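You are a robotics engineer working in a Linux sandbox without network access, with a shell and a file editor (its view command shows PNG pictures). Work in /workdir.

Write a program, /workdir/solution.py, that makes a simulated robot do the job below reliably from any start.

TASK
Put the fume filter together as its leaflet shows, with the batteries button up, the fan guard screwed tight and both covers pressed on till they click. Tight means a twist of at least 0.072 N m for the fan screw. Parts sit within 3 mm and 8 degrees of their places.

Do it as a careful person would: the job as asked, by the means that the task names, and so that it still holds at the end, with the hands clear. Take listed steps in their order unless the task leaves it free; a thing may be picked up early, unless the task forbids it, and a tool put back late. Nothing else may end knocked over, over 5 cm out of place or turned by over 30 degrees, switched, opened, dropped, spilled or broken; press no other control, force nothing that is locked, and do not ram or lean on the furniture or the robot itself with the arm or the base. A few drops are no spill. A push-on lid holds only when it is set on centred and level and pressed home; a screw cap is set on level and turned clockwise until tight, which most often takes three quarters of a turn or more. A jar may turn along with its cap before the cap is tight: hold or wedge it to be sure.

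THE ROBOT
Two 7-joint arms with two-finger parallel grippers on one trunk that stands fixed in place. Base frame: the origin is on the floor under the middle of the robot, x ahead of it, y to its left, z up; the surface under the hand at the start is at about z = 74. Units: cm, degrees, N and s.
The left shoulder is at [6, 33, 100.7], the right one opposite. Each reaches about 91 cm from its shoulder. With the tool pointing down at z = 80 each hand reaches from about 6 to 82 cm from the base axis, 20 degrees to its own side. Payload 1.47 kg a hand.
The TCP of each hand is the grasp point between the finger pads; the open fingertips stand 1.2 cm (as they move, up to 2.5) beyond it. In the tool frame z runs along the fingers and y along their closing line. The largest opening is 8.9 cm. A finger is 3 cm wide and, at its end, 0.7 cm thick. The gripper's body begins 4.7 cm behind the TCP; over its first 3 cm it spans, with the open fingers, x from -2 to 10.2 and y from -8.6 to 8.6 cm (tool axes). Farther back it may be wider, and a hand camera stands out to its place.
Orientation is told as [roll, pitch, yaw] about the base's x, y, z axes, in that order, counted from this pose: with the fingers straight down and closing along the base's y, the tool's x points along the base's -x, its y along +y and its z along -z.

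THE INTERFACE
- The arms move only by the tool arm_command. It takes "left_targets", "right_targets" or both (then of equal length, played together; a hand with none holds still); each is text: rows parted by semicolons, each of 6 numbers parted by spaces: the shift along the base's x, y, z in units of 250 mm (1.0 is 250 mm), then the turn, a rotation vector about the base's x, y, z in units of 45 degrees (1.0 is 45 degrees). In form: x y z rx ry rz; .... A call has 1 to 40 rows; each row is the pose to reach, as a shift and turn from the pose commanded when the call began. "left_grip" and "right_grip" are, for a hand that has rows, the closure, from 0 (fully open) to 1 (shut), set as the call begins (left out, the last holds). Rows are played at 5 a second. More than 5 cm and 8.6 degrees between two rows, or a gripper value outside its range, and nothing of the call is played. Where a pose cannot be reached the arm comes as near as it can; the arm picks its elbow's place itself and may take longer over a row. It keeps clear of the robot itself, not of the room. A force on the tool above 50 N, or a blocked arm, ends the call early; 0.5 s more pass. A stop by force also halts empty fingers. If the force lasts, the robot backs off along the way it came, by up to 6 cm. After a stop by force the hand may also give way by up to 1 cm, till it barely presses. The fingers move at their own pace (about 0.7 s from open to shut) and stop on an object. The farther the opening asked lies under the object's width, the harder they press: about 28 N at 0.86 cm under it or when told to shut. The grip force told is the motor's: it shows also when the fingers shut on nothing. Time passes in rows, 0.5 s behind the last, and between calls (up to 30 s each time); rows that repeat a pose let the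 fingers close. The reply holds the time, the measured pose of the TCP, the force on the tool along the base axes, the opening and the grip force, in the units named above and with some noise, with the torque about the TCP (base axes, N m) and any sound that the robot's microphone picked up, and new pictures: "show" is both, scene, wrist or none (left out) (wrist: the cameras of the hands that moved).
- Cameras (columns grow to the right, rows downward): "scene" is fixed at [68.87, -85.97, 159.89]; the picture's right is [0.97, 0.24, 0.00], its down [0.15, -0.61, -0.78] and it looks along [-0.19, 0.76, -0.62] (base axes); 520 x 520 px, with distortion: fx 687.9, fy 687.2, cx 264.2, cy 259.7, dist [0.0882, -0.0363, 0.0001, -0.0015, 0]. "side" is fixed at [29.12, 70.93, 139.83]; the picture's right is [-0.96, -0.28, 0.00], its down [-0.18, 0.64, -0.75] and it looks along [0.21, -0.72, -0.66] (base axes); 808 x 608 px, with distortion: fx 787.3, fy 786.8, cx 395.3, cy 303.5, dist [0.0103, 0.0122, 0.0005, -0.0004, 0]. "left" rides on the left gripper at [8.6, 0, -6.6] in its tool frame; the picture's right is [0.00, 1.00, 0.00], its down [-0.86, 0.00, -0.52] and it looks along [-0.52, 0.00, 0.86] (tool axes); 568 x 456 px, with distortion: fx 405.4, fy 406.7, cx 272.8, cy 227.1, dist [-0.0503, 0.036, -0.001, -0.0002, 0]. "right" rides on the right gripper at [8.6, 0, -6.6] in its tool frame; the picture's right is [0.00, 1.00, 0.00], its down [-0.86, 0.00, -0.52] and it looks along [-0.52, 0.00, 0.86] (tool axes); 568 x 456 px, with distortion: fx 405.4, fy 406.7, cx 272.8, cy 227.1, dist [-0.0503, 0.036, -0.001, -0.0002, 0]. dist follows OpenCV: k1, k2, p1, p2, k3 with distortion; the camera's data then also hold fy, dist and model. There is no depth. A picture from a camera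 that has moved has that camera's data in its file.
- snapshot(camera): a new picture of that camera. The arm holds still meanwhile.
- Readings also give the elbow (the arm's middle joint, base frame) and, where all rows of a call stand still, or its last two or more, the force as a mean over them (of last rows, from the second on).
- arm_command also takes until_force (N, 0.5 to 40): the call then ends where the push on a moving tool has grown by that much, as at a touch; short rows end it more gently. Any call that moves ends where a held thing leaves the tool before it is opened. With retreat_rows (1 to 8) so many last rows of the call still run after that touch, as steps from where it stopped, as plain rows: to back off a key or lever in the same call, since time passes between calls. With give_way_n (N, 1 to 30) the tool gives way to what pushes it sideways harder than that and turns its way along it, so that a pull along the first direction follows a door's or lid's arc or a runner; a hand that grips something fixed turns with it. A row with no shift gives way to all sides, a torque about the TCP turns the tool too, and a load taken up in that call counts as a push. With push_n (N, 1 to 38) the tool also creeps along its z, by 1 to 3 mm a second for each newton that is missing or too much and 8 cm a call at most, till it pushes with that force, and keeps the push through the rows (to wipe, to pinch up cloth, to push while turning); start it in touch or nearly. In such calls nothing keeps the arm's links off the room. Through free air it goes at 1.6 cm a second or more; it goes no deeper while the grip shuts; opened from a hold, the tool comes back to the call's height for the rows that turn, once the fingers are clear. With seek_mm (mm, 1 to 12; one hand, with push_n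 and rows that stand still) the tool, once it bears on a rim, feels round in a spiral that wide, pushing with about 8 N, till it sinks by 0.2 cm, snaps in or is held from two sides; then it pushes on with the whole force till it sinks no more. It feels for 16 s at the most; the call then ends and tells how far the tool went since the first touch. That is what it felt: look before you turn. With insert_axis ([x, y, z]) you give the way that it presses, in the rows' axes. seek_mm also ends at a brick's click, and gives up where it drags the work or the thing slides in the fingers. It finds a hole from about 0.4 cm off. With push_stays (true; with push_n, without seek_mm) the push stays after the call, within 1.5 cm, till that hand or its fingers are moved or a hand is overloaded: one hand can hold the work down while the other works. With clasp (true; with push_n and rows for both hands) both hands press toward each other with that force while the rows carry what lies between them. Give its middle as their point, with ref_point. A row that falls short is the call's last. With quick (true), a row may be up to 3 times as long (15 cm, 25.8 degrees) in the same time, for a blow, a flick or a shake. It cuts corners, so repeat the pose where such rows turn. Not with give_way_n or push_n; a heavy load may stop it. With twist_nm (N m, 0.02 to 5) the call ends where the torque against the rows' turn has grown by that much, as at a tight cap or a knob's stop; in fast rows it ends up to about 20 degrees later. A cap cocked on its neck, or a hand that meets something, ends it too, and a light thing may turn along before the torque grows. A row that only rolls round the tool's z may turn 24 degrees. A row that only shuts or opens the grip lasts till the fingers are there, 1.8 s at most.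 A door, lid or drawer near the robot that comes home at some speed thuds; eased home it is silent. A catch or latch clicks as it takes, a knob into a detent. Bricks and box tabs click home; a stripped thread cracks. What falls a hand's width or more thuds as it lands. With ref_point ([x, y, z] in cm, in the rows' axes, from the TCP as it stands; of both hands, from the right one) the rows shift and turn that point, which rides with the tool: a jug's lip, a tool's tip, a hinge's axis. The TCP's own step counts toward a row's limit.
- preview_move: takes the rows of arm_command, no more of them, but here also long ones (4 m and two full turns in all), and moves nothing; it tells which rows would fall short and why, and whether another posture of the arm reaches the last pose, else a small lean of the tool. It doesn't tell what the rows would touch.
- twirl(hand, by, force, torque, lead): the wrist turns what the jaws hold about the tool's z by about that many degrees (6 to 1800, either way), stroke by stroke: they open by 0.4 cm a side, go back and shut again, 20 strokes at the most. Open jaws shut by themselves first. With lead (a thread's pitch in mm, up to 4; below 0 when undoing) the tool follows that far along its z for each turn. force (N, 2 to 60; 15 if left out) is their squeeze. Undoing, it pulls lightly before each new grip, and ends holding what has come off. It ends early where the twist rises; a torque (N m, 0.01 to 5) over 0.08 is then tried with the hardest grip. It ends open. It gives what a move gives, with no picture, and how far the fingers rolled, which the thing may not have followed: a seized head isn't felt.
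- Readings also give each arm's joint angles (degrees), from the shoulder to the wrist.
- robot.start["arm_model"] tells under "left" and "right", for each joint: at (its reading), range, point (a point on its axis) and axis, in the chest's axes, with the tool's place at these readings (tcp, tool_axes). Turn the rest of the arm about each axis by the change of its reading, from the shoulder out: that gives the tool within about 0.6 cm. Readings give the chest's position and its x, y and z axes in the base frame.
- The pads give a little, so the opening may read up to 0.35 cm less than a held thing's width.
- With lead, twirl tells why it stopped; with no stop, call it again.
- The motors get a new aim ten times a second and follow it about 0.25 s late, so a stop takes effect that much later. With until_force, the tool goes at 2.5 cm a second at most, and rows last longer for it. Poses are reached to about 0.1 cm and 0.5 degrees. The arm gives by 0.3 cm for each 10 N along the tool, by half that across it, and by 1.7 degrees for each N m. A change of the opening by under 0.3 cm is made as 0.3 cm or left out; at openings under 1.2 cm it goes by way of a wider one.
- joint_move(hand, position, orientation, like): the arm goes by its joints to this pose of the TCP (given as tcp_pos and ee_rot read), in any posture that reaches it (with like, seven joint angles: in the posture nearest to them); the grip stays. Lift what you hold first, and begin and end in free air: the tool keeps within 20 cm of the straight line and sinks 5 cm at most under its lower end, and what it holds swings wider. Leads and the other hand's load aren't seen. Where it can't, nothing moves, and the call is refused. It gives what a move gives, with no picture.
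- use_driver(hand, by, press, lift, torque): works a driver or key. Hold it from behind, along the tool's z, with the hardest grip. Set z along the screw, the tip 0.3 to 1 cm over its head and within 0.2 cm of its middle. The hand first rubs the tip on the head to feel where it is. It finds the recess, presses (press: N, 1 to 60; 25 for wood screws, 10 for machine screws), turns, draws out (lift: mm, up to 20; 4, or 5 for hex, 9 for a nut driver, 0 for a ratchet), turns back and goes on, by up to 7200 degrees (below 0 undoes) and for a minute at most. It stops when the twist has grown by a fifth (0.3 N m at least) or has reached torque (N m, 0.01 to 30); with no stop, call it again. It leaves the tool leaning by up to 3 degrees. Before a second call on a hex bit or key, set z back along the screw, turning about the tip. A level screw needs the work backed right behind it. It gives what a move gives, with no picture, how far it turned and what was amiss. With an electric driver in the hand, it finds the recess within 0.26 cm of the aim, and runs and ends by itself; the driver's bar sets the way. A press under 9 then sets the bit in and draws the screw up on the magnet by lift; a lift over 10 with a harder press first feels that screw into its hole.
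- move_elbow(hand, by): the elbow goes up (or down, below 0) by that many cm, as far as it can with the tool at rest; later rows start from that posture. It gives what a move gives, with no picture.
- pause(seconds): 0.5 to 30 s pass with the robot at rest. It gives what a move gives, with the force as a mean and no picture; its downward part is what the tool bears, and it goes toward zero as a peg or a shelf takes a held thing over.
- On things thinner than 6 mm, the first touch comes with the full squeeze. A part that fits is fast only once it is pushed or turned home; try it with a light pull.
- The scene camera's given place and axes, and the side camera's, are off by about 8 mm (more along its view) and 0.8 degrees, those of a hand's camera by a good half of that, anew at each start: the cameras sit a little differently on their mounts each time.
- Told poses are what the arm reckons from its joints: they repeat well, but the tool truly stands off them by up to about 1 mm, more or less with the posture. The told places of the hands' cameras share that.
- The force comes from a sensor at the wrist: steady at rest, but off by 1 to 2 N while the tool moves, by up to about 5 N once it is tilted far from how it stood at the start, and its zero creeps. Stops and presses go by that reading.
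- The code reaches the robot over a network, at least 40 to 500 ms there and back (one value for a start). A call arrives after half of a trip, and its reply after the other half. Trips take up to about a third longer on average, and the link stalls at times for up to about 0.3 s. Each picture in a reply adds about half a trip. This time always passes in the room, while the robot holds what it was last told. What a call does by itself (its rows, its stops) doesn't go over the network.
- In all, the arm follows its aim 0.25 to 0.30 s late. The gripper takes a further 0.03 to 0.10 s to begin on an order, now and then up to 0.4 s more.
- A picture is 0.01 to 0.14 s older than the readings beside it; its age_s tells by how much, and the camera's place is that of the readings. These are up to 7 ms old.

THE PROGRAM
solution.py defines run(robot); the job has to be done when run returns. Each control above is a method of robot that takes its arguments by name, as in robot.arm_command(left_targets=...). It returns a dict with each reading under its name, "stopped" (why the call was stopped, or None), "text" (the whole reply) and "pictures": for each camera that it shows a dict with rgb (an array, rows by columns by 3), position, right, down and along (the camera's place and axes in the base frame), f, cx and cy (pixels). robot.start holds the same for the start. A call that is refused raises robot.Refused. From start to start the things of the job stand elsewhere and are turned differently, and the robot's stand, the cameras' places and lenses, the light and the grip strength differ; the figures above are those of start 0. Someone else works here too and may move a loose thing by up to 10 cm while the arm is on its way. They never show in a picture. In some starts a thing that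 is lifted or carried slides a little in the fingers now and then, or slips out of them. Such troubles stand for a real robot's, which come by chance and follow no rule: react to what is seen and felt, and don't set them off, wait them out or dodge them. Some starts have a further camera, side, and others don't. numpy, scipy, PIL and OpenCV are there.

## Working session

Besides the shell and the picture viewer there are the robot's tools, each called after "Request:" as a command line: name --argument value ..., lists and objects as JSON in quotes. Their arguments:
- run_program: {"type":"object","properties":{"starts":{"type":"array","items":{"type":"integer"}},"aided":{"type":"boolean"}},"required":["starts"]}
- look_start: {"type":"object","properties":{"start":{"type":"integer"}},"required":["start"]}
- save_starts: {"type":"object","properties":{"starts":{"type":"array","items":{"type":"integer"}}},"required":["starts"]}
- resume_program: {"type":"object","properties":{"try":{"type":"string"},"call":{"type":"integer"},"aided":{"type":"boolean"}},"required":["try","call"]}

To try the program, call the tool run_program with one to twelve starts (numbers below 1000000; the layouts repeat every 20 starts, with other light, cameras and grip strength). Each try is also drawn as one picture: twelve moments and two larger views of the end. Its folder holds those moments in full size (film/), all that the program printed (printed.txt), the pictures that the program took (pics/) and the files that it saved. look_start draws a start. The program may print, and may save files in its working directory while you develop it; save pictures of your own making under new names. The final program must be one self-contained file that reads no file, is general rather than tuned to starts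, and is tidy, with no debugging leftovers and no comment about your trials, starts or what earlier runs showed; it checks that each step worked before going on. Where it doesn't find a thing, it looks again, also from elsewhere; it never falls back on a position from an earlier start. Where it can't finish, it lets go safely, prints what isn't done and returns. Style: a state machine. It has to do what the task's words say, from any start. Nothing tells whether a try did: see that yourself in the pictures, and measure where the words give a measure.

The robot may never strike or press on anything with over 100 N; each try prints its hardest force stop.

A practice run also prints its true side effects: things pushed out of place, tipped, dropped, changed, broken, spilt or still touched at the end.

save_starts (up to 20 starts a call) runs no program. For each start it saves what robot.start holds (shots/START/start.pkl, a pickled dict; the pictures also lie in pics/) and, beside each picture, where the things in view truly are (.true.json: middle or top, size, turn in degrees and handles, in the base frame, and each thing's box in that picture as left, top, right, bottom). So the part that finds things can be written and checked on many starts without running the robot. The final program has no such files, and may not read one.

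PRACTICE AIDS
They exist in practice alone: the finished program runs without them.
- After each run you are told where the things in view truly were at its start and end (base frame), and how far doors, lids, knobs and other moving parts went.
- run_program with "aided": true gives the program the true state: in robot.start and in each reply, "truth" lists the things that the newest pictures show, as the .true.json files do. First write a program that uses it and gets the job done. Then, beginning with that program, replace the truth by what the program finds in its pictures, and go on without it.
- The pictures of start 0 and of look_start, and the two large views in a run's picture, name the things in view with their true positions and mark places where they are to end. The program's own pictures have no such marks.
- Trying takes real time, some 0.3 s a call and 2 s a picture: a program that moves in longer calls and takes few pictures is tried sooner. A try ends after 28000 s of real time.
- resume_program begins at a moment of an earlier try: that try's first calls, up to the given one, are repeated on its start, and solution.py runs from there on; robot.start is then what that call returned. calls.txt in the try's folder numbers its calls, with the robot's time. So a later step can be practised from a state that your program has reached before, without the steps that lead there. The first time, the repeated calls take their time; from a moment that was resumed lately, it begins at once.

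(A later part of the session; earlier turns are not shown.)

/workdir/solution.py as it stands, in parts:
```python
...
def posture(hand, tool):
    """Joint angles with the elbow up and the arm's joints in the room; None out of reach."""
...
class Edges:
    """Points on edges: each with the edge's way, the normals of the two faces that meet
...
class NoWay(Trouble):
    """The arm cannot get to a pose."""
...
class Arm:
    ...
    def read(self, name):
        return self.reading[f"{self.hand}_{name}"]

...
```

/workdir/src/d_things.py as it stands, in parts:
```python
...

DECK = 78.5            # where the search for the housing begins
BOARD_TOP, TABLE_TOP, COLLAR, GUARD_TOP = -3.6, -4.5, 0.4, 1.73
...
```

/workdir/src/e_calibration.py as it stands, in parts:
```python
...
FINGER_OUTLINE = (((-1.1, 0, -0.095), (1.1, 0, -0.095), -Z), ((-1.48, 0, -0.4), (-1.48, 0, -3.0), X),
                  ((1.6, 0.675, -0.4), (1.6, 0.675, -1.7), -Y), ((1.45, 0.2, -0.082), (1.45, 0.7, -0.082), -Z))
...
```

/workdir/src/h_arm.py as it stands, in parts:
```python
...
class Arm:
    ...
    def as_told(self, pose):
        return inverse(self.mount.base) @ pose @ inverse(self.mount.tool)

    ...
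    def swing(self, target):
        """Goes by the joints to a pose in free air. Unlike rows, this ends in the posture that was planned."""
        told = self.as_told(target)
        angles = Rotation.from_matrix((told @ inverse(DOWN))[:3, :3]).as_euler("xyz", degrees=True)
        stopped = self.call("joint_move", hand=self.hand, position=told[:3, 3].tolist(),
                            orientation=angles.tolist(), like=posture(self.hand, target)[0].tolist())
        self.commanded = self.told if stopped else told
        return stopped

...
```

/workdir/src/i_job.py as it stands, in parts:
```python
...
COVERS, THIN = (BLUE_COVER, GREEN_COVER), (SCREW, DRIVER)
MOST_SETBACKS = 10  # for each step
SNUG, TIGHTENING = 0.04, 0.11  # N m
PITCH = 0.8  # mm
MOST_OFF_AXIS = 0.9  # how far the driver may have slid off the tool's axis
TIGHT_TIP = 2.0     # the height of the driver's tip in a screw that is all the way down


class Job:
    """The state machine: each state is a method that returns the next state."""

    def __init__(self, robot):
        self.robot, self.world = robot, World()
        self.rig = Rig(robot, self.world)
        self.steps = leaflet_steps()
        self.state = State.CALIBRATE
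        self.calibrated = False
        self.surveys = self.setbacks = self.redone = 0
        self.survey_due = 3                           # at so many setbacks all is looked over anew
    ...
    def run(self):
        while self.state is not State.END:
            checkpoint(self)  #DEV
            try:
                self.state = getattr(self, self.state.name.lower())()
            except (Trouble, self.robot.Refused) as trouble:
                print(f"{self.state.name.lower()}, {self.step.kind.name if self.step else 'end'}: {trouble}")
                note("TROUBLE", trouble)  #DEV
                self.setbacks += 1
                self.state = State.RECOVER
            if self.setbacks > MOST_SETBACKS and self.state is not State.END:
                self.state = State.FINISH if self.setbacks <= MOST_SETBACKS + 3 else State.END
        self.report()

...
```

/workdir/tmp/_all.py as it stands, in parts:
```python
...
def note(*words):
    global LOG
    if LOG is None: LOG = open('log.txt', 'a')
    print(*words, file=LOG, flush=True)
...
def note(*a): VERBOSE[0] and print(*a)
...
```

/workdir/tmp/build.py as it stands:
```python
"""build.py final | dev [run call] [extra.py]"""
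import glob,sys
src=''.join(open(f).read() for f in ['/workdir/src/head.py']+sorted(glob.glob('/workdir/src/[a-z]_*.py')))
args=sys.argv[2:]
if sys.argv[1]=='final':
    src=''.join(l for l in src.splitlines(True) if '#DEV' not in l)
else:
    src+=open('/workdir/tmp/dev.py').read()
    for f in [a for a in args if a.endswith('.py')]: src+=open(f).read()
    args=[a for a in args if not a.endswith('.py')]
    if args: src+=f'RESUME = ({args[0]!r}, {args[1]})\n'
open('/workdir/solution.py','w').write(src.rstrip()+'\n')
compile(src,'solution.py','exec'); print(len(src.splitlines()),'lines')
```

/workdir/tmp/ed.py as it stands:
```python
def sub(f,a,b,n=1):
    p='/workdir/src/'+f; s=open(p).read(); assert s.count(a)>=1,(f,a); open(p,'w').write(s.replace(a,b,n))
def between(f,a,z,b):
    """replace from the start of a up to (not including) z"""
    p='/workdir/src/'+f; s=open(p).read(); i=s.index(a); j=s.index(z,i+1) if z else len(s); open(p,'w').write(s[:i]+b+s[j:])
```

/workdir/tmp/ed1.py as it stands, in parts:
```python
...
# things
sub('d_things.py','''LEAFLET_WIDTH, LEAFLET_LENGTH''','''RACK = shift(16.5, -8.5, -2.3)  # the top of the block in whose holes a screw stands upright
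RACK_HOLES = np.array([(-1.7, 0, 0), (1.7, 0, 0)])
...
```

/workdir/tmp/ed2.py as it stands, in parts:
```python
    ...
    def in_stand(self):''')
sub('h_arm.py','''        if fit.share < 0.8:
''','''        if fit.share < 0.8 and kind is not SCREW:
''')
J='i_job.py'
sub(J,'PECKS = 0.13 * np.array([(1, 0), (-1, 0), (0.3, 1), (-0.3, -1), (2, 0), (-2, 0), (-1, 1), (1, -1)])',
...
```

```bash
cd /workdir; cat src/a_geometry.py src/b_robot_model.py src/e_calibration.py; python3 tmp/build.py final; python3 - <<'E'
import ast,re,collections
s=open('/workdir/solution.py').read(); t=ast.parse(s)
words=collections.Counter(re.findall(r'\b\w+\b',s))
defs=set()
for n in ast.walk(t):
    if isinstance(n,(ast.FunctionDef,ast.ClassDef)): defs.add(n.name)
    if isinstance(n,ast.Name) and isinstance(n.ctx,ast.Store): defs.add(n.id)
    if isinstance(n,ast.arg): defs.add(n.arg)
    if isinstance(n,ast.Attribute) and isinstance(n.ctx,ast.Store): defs.add(n.attr)
print('once:',[d for d in defs if words[d]==1])
for f in ast.walk(t):
    if isinstance(f,ast.FunctionDef):
        st={n.id for n in ast.walk(f) if isinstance(n,ast.Name) and isinstance(n.ctx,ast.Store)}|{a.arg for a in f.args.args}
        ld={n.id for n in ast.walk(f) if isinstance(n,ast.Name) and isinstance(n.ctx,ast.Load)}
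        u=st-ld-{'_','self','cls'}
        if u: print(f.name,u)
print([ (i+1,len(l)) for i,l in enumerate(s.splitlines()) if len(l)>120])
E
```

```text
# --------------------------------------------------------------------------- geometry
# A pose is a 4 x 4 matrix. Lengths are in cm, angles in degrees.

X, Y, Z = np.eye(3)


def unit(v):
    v = np.asarray(v, float)
    return v / np.maximum(np.linalg.norm(v, axis=-1, keepdims=True), 1e-12)


def shift(x=0.0, y=0.0, z=0.0):
    pose = np.eye(4)
    pose[:3, 3] = x, y, z
    return pose


def turn(axis, degrees):
    pose = np.eye(4)
    pose[:3, :3] = cv2.Rodrigues(unit(axis) * math.radians(degrees))[0]
    return pose


def nudge(step):
    """The pose of six numbers: a shift and a rotation vector."""
    pose = shift(*step[:3])
    pose[:3, :3] = cv2.Rodrigues(np.radians(step[3:]))[0]
    return pose


def rotation_vector(matrix):
    return Rotation.from_matrix(matrix[:3, :3]).as_rotvec(degrees=True)


def inverse(pose):
    back = np.eye(4)
    back[:3, :3] = pose[:3, :3].T
    back[:3, 3] = -pose[:3, :3].T @ pose[:3, 3]
    return back


def place(pose, points):
    return np.asarray(points, float) @ pose[:3, :3].T + pose[:3, 3]


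def placed_at(pose, point):
    """The same orientation at another point."""
    moved = pose.copy()
    moved[:3, 3] = point
    return moved


def raised(pose, height):
    return shift(z=height) @ pose


def frame(z_axis, y_hint, origin=(0, 0, 0)):
    z_axis = unit(z_axis)
    x_axis = unit(np.cross(y_hint, z_axis))
    pose = shift(*origin)
    pose[:3, :3] = np.column_stack([x_axis, np.cross(z_axis, x_axis), z_axis])
    return pose


def angle_between(a, b):
    return math.degrees(math.acos(np.clip(np.dot(unit(a), unit(b)), -1.0, 1.0)))


def distance(pose_a, pose_b):
    return float(np.linalg.norm(pose_a[:3, 3] - pose_b[:3, 3]))


def swivel(pose_a, pose_b):
    """The angle between the orientations of two poses."""
    return math.degrees(math.acos(np.clip(((pose_a[:3, :3] * pose_b[:3, :3]).sum() - 1) / 2, -1, 1)))


def compass(count):
    """Level unit vectors, evenly spread."""
    angles = np.linspace(0, 2 * np.pi, count, endpoint=False)
    return np.c_[np.cos(angles), np.sin(angles), np.zeros(count)]


DOWN = turn(Y, 180)  # the tool at roll, pitch and yaw zero
CUBE = np.array(list(itertools.product((-1.0, 1.0), repeat=3)))


class Boxes:
    """Oriented boxes: middles (n, 3), axes (n, 3, 3) as columns, half sizes (n, 3)."""

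    def __init__(self, middles=(), axes=(), halves=()):
        self.middles = np.reshape(middles, (-1, 3)).astype(float)
        self.axes = np.reshape(axes, (-1, 3, 3)).astype(float)
        self.halves = np.reshape(halves, (-1, 3)).astype(float)

    @classmethod
    def spanning(cls, *spans):
        """Boxes along the axes, each given as (x0, x1, y0, y1, z0, z1)."""
        ends = np.reshape(spans, (-1, 3, 2))
        return cls(ends.mean(2), [np.eye(3)] * len(ends), np.abs(np.diff(ends)) / 2)

    @classmethod
    def bar(cls, start, end, half_width, half_depth, side=X):
        """A box from one point to another, half_depth thick toward side."""
        axes = frame(np.subtract(end, start), side)[:3, :3]
        length = np.linalg.norm(np.subtract(end, start))
        return cls(np.add(start, end) / 2, axes, (half_width, half_depth, length / 2))

    @classmethod
    def rod(cls, radius, low, high):
        """A six-sided prism round the z axis."""
        slab = cls.spanning((-radius, radius, -0.5 * radius, 0.5 * radius, low, high))
        return slab + slab.at(turn(Z, 60)) + slab.at(turn(Z, 120))

    def __add__(self, other):
        return Boxes(np.r_[self.middles, other.middles], np.r_[self.axes, other.axes],
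                     np.r_[self.halves, other.halves])

    def at(self, pose):
        return Boxes(place(pose, self.middles), pose[:3, :3] @ self.axes, self.halves)

    def grown(self, margin):
        return Boxes(self.middles, self.axes, self.halves + margin)

    def corners(self):
        return self.middles[:, None] + (CUBE * self.halves[:, None]) @ self.axes.swapaxes(1, 2)

    def gap(self, other, far=3.0):
        """The least distance to the other boxes, up to far; below zero where they overlap."""
        apart = other.middles[None] - self.middles[:, None]
        spans = [np.abs(b.axes) @ b.halves[..., None] for b in (self, other)]
        near = (np.abs(apart) < spans[0][:, None, :, 0] + spans[1][None, :, :, 0] + far).all(2)
        mine, theirs = np.nonzero(near)
        if not len(mine):
            return far
        a, b = self.axes[mine].swapaxes(1, 2), other.axes[theirs].swapaxes(1, 2)
        crossed = unit(np.cross(a[:, :, None], b[:, None]).reshape(-1, 9, 3) + 1e-9)
        tests = np.concatenate([a, b, crossed], 1)
        gaps = (np.abs(tests @ apart[mine, theirs][..., None])
                - np.abs(tests @ self.axes[mine]) @ self.halves[mine][..., None]
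                - np.abs(tests @ other.axes[theirs]) @ other.halves[theirs][..., None])
        return min(far, float(gaps.max(1).min()))

    def crossings(self, starts, ways):
        """For each box and line, at which multiples of its way the line enters and leaves the box."""
        origin, ray = (starts - self.middles[:, None]) @ self.axes, ways @ self.axes
        ray = np.where(np.abs(ray) < 1e-9, 1e-9, ray)
        one, two = (-self.halves[:, None] - origin) / ray, (self.halves[:, None] - origin) / ray
        return np.minimum(one, two).max(2), np.maximum(one, two).min(2)

    def hide(self, eye, points):
        """Which points lie behind or in one of the boxes, as seen from eye."""
        enter, leave = self.crossings(eye, points - eye)
        return ((enter < leave) & (enter < 1) & (leave > 0)).any(0)

    def tops(self, points):
        """How high the boxes reach on the plumb line through each point."""
        enter, leave = self.crossings(points, Z[None])
        return points[:, 2] + np.where(enter < leave, leave, -np.inf).max(0)

# --------------------------------------------------------------------------- the robot's shape

HANDS = ("right", "left")
SIDE = {"right": -1.0, "left": 1.0}
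OPEN = 8.89
LENS = frame((-0.5158, 0, 0.8567), (-0.8567, 0, -0.5158), (8.6, 0, -6.6))  # camera in the tool
UPPER_ARM, FOREARM, WRIST_OFFSET, WRIST_TO_TCP = (5.25, 29.3), (-7.75, 34.25), 7.6, 24.7
JOINT_RANGE = np.array([[-170, 170], [-110, 112], [-170, 170], [32, 170],
                        [-170, 170], [14, 165], [-168, 168]])
OTHER_SHOULDER = {hand: Boxes.spanning((-2, 14, -25 * side, -41 * side, 60, 108)) for hand, side in SIDE.items()}
TRUNK = sum(OTHER_SHOULDER.values(), Boxes.spanning((-12, 14, -45, 45, 0, 75)))


def fingertip(width):
    """How far the fingertips stand beyond the TCP at an opening."""
    return math.sqrt(5.5 ** 2 - (width / 2 - 0.9) ** 2) - 3.0


@functools.lru_cache(maxsize=256)
def finger_boxes(width):
    tip, inner = fingertip(width), width / 2
    boxes = Boxes()
    for side in (-1, 1):
        boxes += Boxes.spanning(
            (-1.55, 1.55, side * inner, side * (inner + 0.72), tip - 1.2, tip),
            (-1.6, 1.6, side * inner, side * (inner + 1.35), tip - 4.4, tip - 1.2))
    return boxes


@functools.lru_cache(maxsize=256)
def hand_boxes(width):
    """The fingers' links, the gripper's body and the camera, in the tool frame."""
    tip, inner = fingertip(width), width / 2
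    boxes = Boxes()
    for side in (-1, 1):
        boxes += Boxes.bar((0, side * (inner + 0.7), tip - 3.9),
                           (0, side * (inner + 3.0), tip - 6.6), 1.0, 1.6)
    return (boxes + Boxes.bar((3, 0, -12.8), (8.5, 0, -8.8), 0.7, 0.7, Y)
            + Boxes.spanning((-2.6, 2.6, -5.4, 5.4, -7.7, -4.7), (-3.8, 3.8, -5.4, 5.4, -19, -7.7),
                             (-6.1, -3.0, -2.5, 2.5, -12.3, -7.8))
            + Boxes.spanning((-1.5, 1.5, -1.3, 1.3, -3.0, 0.0)).at(LENS))


def posture(hand, tool):
    """Joint angles with the elbow up and the arm's joints in the room; None out of reach."""
    mirror = np.diag([1.0, -SIDE[hand], 1.0, 1.0])
    tool = mirror @ tool @ mirror
    shoulder, way = np.array([6.0, -33.0, 100.7]), tool[:3, 2]
    flange = tool[:3, 3] - WRIST_TO_TCP * way - shoulder
    upper, fore = math.hypot(*UPPER_ARM), math.hypot(*FOREARM)
    forearm = unit([flange[0], flange[1], -0.3 * np.linalg.norm(flange)])
    for _ in range(12):
        wrist = flange - WRIST_OFFSET * unit(forearm - forearm @ way * way)
        span = min(np.linalg.norm(wrist), upper + fore - 1e-6)
        bend = math.acos(max(-1.0, (span ** 2 - upper ** 2 - fore ** 2) / (2 * upper * fore)))
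        swing = math.atan2(wrist[1], wrist[0])
        lean = (math.atan2(math.hypot(*wrist[:2]), wrist[2])
                - math.atan2(fore * math.sin(bend), upper + fore * math.cos(bend)))
        pitch = lean + bend - math.atan2(*FOREARM)
        out = np.array([math.cos(swing), math.sin(swing), 0.0])
        forearm = unit(0.4 * forearm + math.sin(pitch) * out + math.cos(pitch) * Z)
    swing, pitch, lift = np.degrees([swing, pitch, lean - math.atan2(*UPPER_ARM)])
    rest = (turn(Y, -pitch) @ turn(Z, -swing) @ tool @ turn(Z, 180))[:3, :3]
    angles = np.r_[swing, lift, 0.0, pitch - lift, np.degrees(
        [math.atan2(rest[1, 2], rest[0, 2]), math.acos(min(1.0, rest[2, 2])),
         math.atan2(rest[2, 1], -rest[2, 0])])]
    if (angles < JOINT_RANGE[:, 0]).any() or (angles > JOINT_RANGE[:, 1]).any():
        return None
    elbow = upper * (math.sin(lean) * out + math.cos(lean) * Z)
    return angles, place(mirror, shoulder + np.array([elbow, wrist, flange]))


def arm_boxes(joints, tool):
    """Forearm and wrist, from the elbow, the wrist's middle and the last joint."""
    elbow, wrist, flange = joints
    across = np.cross(flange - wrist, tool[:3, 2])
    return (Boxes.bar(elbow, wrist, 5.5, 5.5, across)
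            + Boxes.bar(wrist - 4.5 * unit(flange - wrist), flange, 4.8, 7.0, across)
            + Boxes.bar(flange - 4 * tool[:3, 2], flange + 7 * tool[:3, 2], 4.2, 4.2, across))


def forward(hand, angles):
    """The tool's pose and the arm's joints, as posture gives them, at these joint angles."""
    mirror = np.diag([1.0, -SIDE[hand], 1.0, 1.0])
    elbow = (shift(6, -33, 100.7) @ turn(Z, angles[0]) @ turn(Y, angles[1]) @ turn(Z, angles[2])
             @ shift(UPPER_ARM[0], 0, UPPER_ARM[1]) @ turn(Y, angles[3]))
    wrist = elbow @ shift(FOREARM[0], 0, FOREARM[1]) @ turn(Z, angles[4]) @ turn(Y, angles[5])
    flange = wrist @ shift(x=-WRIST_OFFSET)
    tool = flange @ turn(Z, angles[6] + 180) @ shift(z=WRIST_TO_TCP)
    return mirror @ tool @ mirror, place(mirror, [p[:3, 3] for p in (elbow, wrist, flange)])


def facing(hand, yaw, pitch=0.0):
    """The tool pointing down, turned inward by yaw; at a pitch of 31 its camera looks down."""
    return turn(Z, SIDE[hand] * yaw) @ turn(Y, pitch) @ DOWN


def aimed_at(attitude, point, away):
    """The tool's pose, in this attitude, whose camera sees a point from so far away."""
    camera = placed_at(attitude, (0, 0, 0)) @ LENS
    return placed_at(attitude, point - away * camera[:3, 2] - camera[:3, 3])


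# --------------------------------------------------------------------------- calibration

def finger_edges():
    """The outline of the open fingers as the hand's camera sees it, in the tool frame."""
    edges = Edges()
    for side in (-1, 1):
        for start, end, dark in FINGER_OUTLINE:
            start, end = (np.add(p, (0, OPEN / 2, fingertip(OPEN))) * (1, side, 1) for p in (start, end))
            edges += Edges.line(start, end, X, -Z, dark * (1, side, 1), 0.1)
    return edges


FINGER_OUTLINE = (((-1.1, 0, -0.095), (1.1, 0, -0.095), -Z), ((-1.48, 0, -0.4), (-1.48, 0, -3.0), X),
                  ((1.6, 0.675, -0.4), (1.6, 0.675, -1.7), -Y), ((1.45, 0.2, -0.082), (1.45, 0.7, -0.082), -Z))
FINGER_EDGES = finger_edges()


def plan_view(view, pose, half_size, scale):
    """A view laid flat on the xy plane of a pose, and where that shows something."""
    xs, ys = (np.arange(-half, half + 1e-6, 1 / scale) for half in half_size)
    points = place(pose, np.stack([*np.meshgrid(xs, ys), np.zeros((len(ys), len(xs)))], -1))
    pixels = view.project(points)
    return view.sample(pixels, view.soft), view.inside(pixels) & (view.sample(pixels, view.free) > 0)


def spot_housing(view):
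    """The housing's rough pose in a view and how well it matches, from 0 to 1."""
    scale, half = 5, 34
    middle = view.on_level(view.centre, DECK)[0]
    picture, shown = plan_view(view, shift(*middle), (half, half), scale)
    shade = np.log(picture[..., 2] + 10)
    shade = np.where(shown, shade, np.median(shade[shown])).astype(np.float32)
    x, y = np.meshgrid(np.arange(-50, 51) / scale, np.arange(-24, 25) / scale)
    pattern = np.where((np.abs(x) < 9.2) & (np.abs(y) < 4), 1.0, 0.5)
    pattern[(np.hypot(x - FAN_X, y) < 2) | (np.hypot(x - WELL_X, np.abs(y) - WELL_Y) < 0.94)] = 0.2
    for slot_x, width in SLOTS:
        pattern[(np.abs(x - slot_x) < width / 2) & (np.abs(y) < SLOT_LENGTH / 2)] = 0.0
    pattern = cv2.GaussianBlur(pattern.astype(np.float32), (0, 0), 0.8)
    grain = np.random.default_rng(0).normal(0, 0.03, shade.shape).astype(np.float32)
    best = (None, 0.0)
    for yaw in range(0, 360, 5):
        spin = cv2.getRotationMatrix2D((half * scale, half * scale), yaw, 1)
        turned = cv2.warpAffine(shade, spin, shade.shape, borderMode=cv2.BORDER_REPLICATE) + grain
        _, match, _, (column, row) = cv2.minMaxLoc(
            cv2.matchTemplate(turned, pattern, cv2.TM_CCOEFF_NORMED))
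        if match > best[1]:
            offset = shift((column + 50) / scale - half, (row + 24) / scale - half)
            best = (shift(*middle) @ turn(Z, yaw) @ offset, match)
    return best


def mark_housing(view, housing):
    """The housing's edges in a view whose camera may sit well off its told place."""
    guesses = [view.pose @ nudge((0, 0, depth, 0, 0, roll)) @ inverse(view.pose) @ housing
               for depth in (-0.7, 0, 0.7) for roll in (-1, 0, 1)]
    fits = [fit_pose([view], HOUSING_EDGES, guess, (3,) * 6, FAR, view.fingers(0.6)) for guess in guesses]
    return max(fits, key=lambda fit: fit.share)


def calibrate(views, housing):
    """Sets one hand's mount from its views of the housing and of its own open fingers.
    Returns the housing's pose, or None where too few views show it."""
    mount = views[0].mount
    fits = [mark_housing(view, housing) for view in views]
    seen = [fit.marks[0] for fit in fits if fit.share > 0.75 and fit.count > 200]
    if len(seen) < 4:
        return None

    spreads = np.ravel([(0.6,) * 6, (0.1, 0.1, 0.04, 0.03, 0.03, 0.1), (2, 2, 1, 0.1, 0.1, 3)]
                       + [(0.04,) * 3 + (0.08,) * 3] * len(seen))

    def errors(values, fingers):
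        camera, tool, pose, *wobbles = (nudge(step) for step in values.reshape(-1, 6))
        return np.concatenate(
            [marks.errors(housing @ pose, marks.view.told @ camera @ wobble)
             for marks, wobble in zip(seen, wobbles)]
            + [marks.errors(inverse(LENS) @ tool, camera) for marks in fingers])

    def improved(values, scale, fingers):
        weights = np.concatenate([marks.weights for marks in seen + fingers])
        values = values + robust_solve(lambda more: errors(values + more, fingers),
                                       weights, spreads, scale, values)
        mount.camera, mount.tool = nudge(values[:6]), nudge(values[6:12])
        return values

    values = np.zeros(len(spreads))
    for scale in (100, 20, 3, 1):
        values = improved(values, scale, [])
    for reach, slide in ((8, 16), (8, 0), (5, 0), (3, 0), (2, 0)):
        fingers = [find_marks(view, FINGER_EDGES, view.tool, reach, Boxes(), slide) for view in views]
        values = improved(values, 0.7 * reach, fingers)
    deck = place(housing, [[(x, y, 0) for x in range(-8, 3) for y in (-3.3, 3.3)]])
    mount.white = np.median([marks.view.sample(marks.view.project(deck), marks.view.tint)[0]
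                             for marks in seen], (0, 1))
    return housing @ nudge(values[12:18])


def spot_leaflet(views, housing):
    """The pose of the leaflet's foot: the first long edge behind the board. None if there is none."""
    scale, half, found = 10, (36, 3), []
    for yaw in np.arange(-4, 4.1, 0.5):
        strip = housing @ shift(0, 15, TABLE_TOP) @ turn(Z, yaw)
        steps = shown = 0
        for view in views:
            picture, seen = plan_view(view, strip, half, scale)
            shade, seen = np.log(picture.mean(2) + 4), seen[3:] & seen[:-3]
            steps, shown = steps + seen * np.clip(shade[3:] - shade[:-3], -0.15, 0.15), shown + seen
        runs = ndimage.uniform_filter1d(steps / np.maximum(shown, 1), int(LEAFLET_WIDTH * scale), 1, mode="constant")
        runs *= np.linspace(1.25, 0.75, len(runs))[:, None]
        row, column = np.unravel_index(runs.argmax(), runs.shape)
        found.append((runs.max(), strip @ shift(column / scale - half[0], (row + 1.5) / scale - half[1])))
    strength, foot = max(found, key=lambda entry: entry[0])
    return foot @ turn(X, LEAFLET_SLOPE) if strength > 0.03 else None


2601 lines
once: ['set_down', 'locate', 'plan', 'check', 'review', 'recover', 'finish', 'drive']
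[]
```

```bash
cd /workdir/tmp; python3 - <<'E'
from ed import *
p='/workdir/src/head.py'; s=open(p).read()
open(p,'w').write('''"""Puts the fume filter together in the leaflet's order: batteries, dust filter, carbon cartridges,
fan, guard, screws, covers.

The hands' cameras are calibrated on the housing. Parts are found by their colours and placed by
fitting edge models to the pictures. Each one is taken by sight, measured in the fingers, lowered
into its seat by feel and looked at afterwards. The state machine is the class Job at the end.
"""
'''+s)
sub('e_calibration.py','''FINGER_OUTLINE = (((-1.1, 0, -0.095), (1.1, 0, -0.095), -Z), ((-1.48, 0, -0.4), (-1.48, 0, -3.0), X),
                  ((1.6, 0.675, -0.4), (1.6, 0.675, -1.7), -Y), ((1.45, 0.2, -0.082), (1.45, 0.7, -0.082), -Z))
''','')
sub('e_calibration.py','''    edges = Edges()
    for side in (-1, 1):
        for start, end, dark in FINGER_OUTLINE:''','''    lines = (((-1.1, 0, -0.095), (1.1, 0, -0.095), -Z), ((-1.48, 0, -0.4), (-1.48, 0, -3.0), X),
             ((1.6, 0.675, -0.4), (1.6, 0.675, -1.7), -Y), ((1.45, 0.2, -0.082), (1.45, 0.7, -0.082), -Z))
    edges = Edges()
    for side in (-1, 1):
        for start, end, dark in lines:''')
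sub('d_things.py','DECK = 78.5            # where the search for the housing begins','DECK = 78.5  # the height at which the search for the housing begins')
between('i_job.py','MOST_SETBACKS = 10','\n\nclass Job','''MOST_SETBACKS = 10             # for each step
SNUG, TIGHTENING = 0.04, 0.11  # N m: by the fingers, and by the driver
PITCH = 0.8                    # mm
MOST_OFF_AXIS = 0.9            # how far the driver may have slid off the tool's axis
TIGHT_TIP = 2.0                # the height of the driver's tip in a screw that is all the way down
''')
sub('i_job.py','''            except (Trouble, self.robot.Refused) as trouble:
''','''            except Exception as trouble:  # whatever goes wrong, the held part is to be put down safely
                isinstance(trouble, Trouble) or note("BUG", __import__("traceback").format_exc())  #DEV
''')
sub('h_arm.py','''        told = self.as_told(target)
        angles =''','''        told, reached = self.as_told(target), posture(self.hand, target)
        if reached is None:
            raise NoWay("the arm does not reach there")
        angles =''')
sub('h_arm.py','like=posture(self.hand, target)[0].tolist())','like=reached[0].tolist())')
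s=open('build.py').read()
s=s.replace("src=''.join(open(f).read() for f in","src='\\n\\n\\n'.join(open(f).read().strip('\\n') for f in").replace("[a-z]_*.py')))\n","[a-z]_*.py')))+'\\n\\n\\n'\n")
open('build.py','w').write(s)
E
cd ..; python3 tmp/build.py final; sed -n 1,30p solution.py; python3 tmp/build.py dev; mkdir -p bak/src_29_1440; cp src/*.py bak/src_29_1440/
```

```text
2617 lines
"""Puts the fume filter together in the leaflet's order: batteries, dust filter, carbon cartridges,
fan, guard, screws, covers.

The hands' cameras are calibrated on the housing. Parts are found by their colours and placed by
fitting edge models to the pictures. Each one is taken by sight, measured in the fingers, lowered
into its seat by feel and looked at afterwards. The state machine is the class Job at the end.
"""
import contextlib
import copy
import enum
import functools
import itertools
import math
from dataclasses import dataclass, field, replace

import cv2
import numpy as np
from scipy import ndimage
from scipy.spatial.transform import Rotation


# --------------------------------------------------------------------------- geometry
# A pose is a 4 x 4 matrix. Lengths are in cm, angles in degrees.

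X, Y, Z = np.eye(3)


def unit(v):
    v = np.asarray(v, float)
    return v / np.maximum(np.linalg.norm(v, axis=-1, keepdims=True), 1e-12)
2737 lines
```

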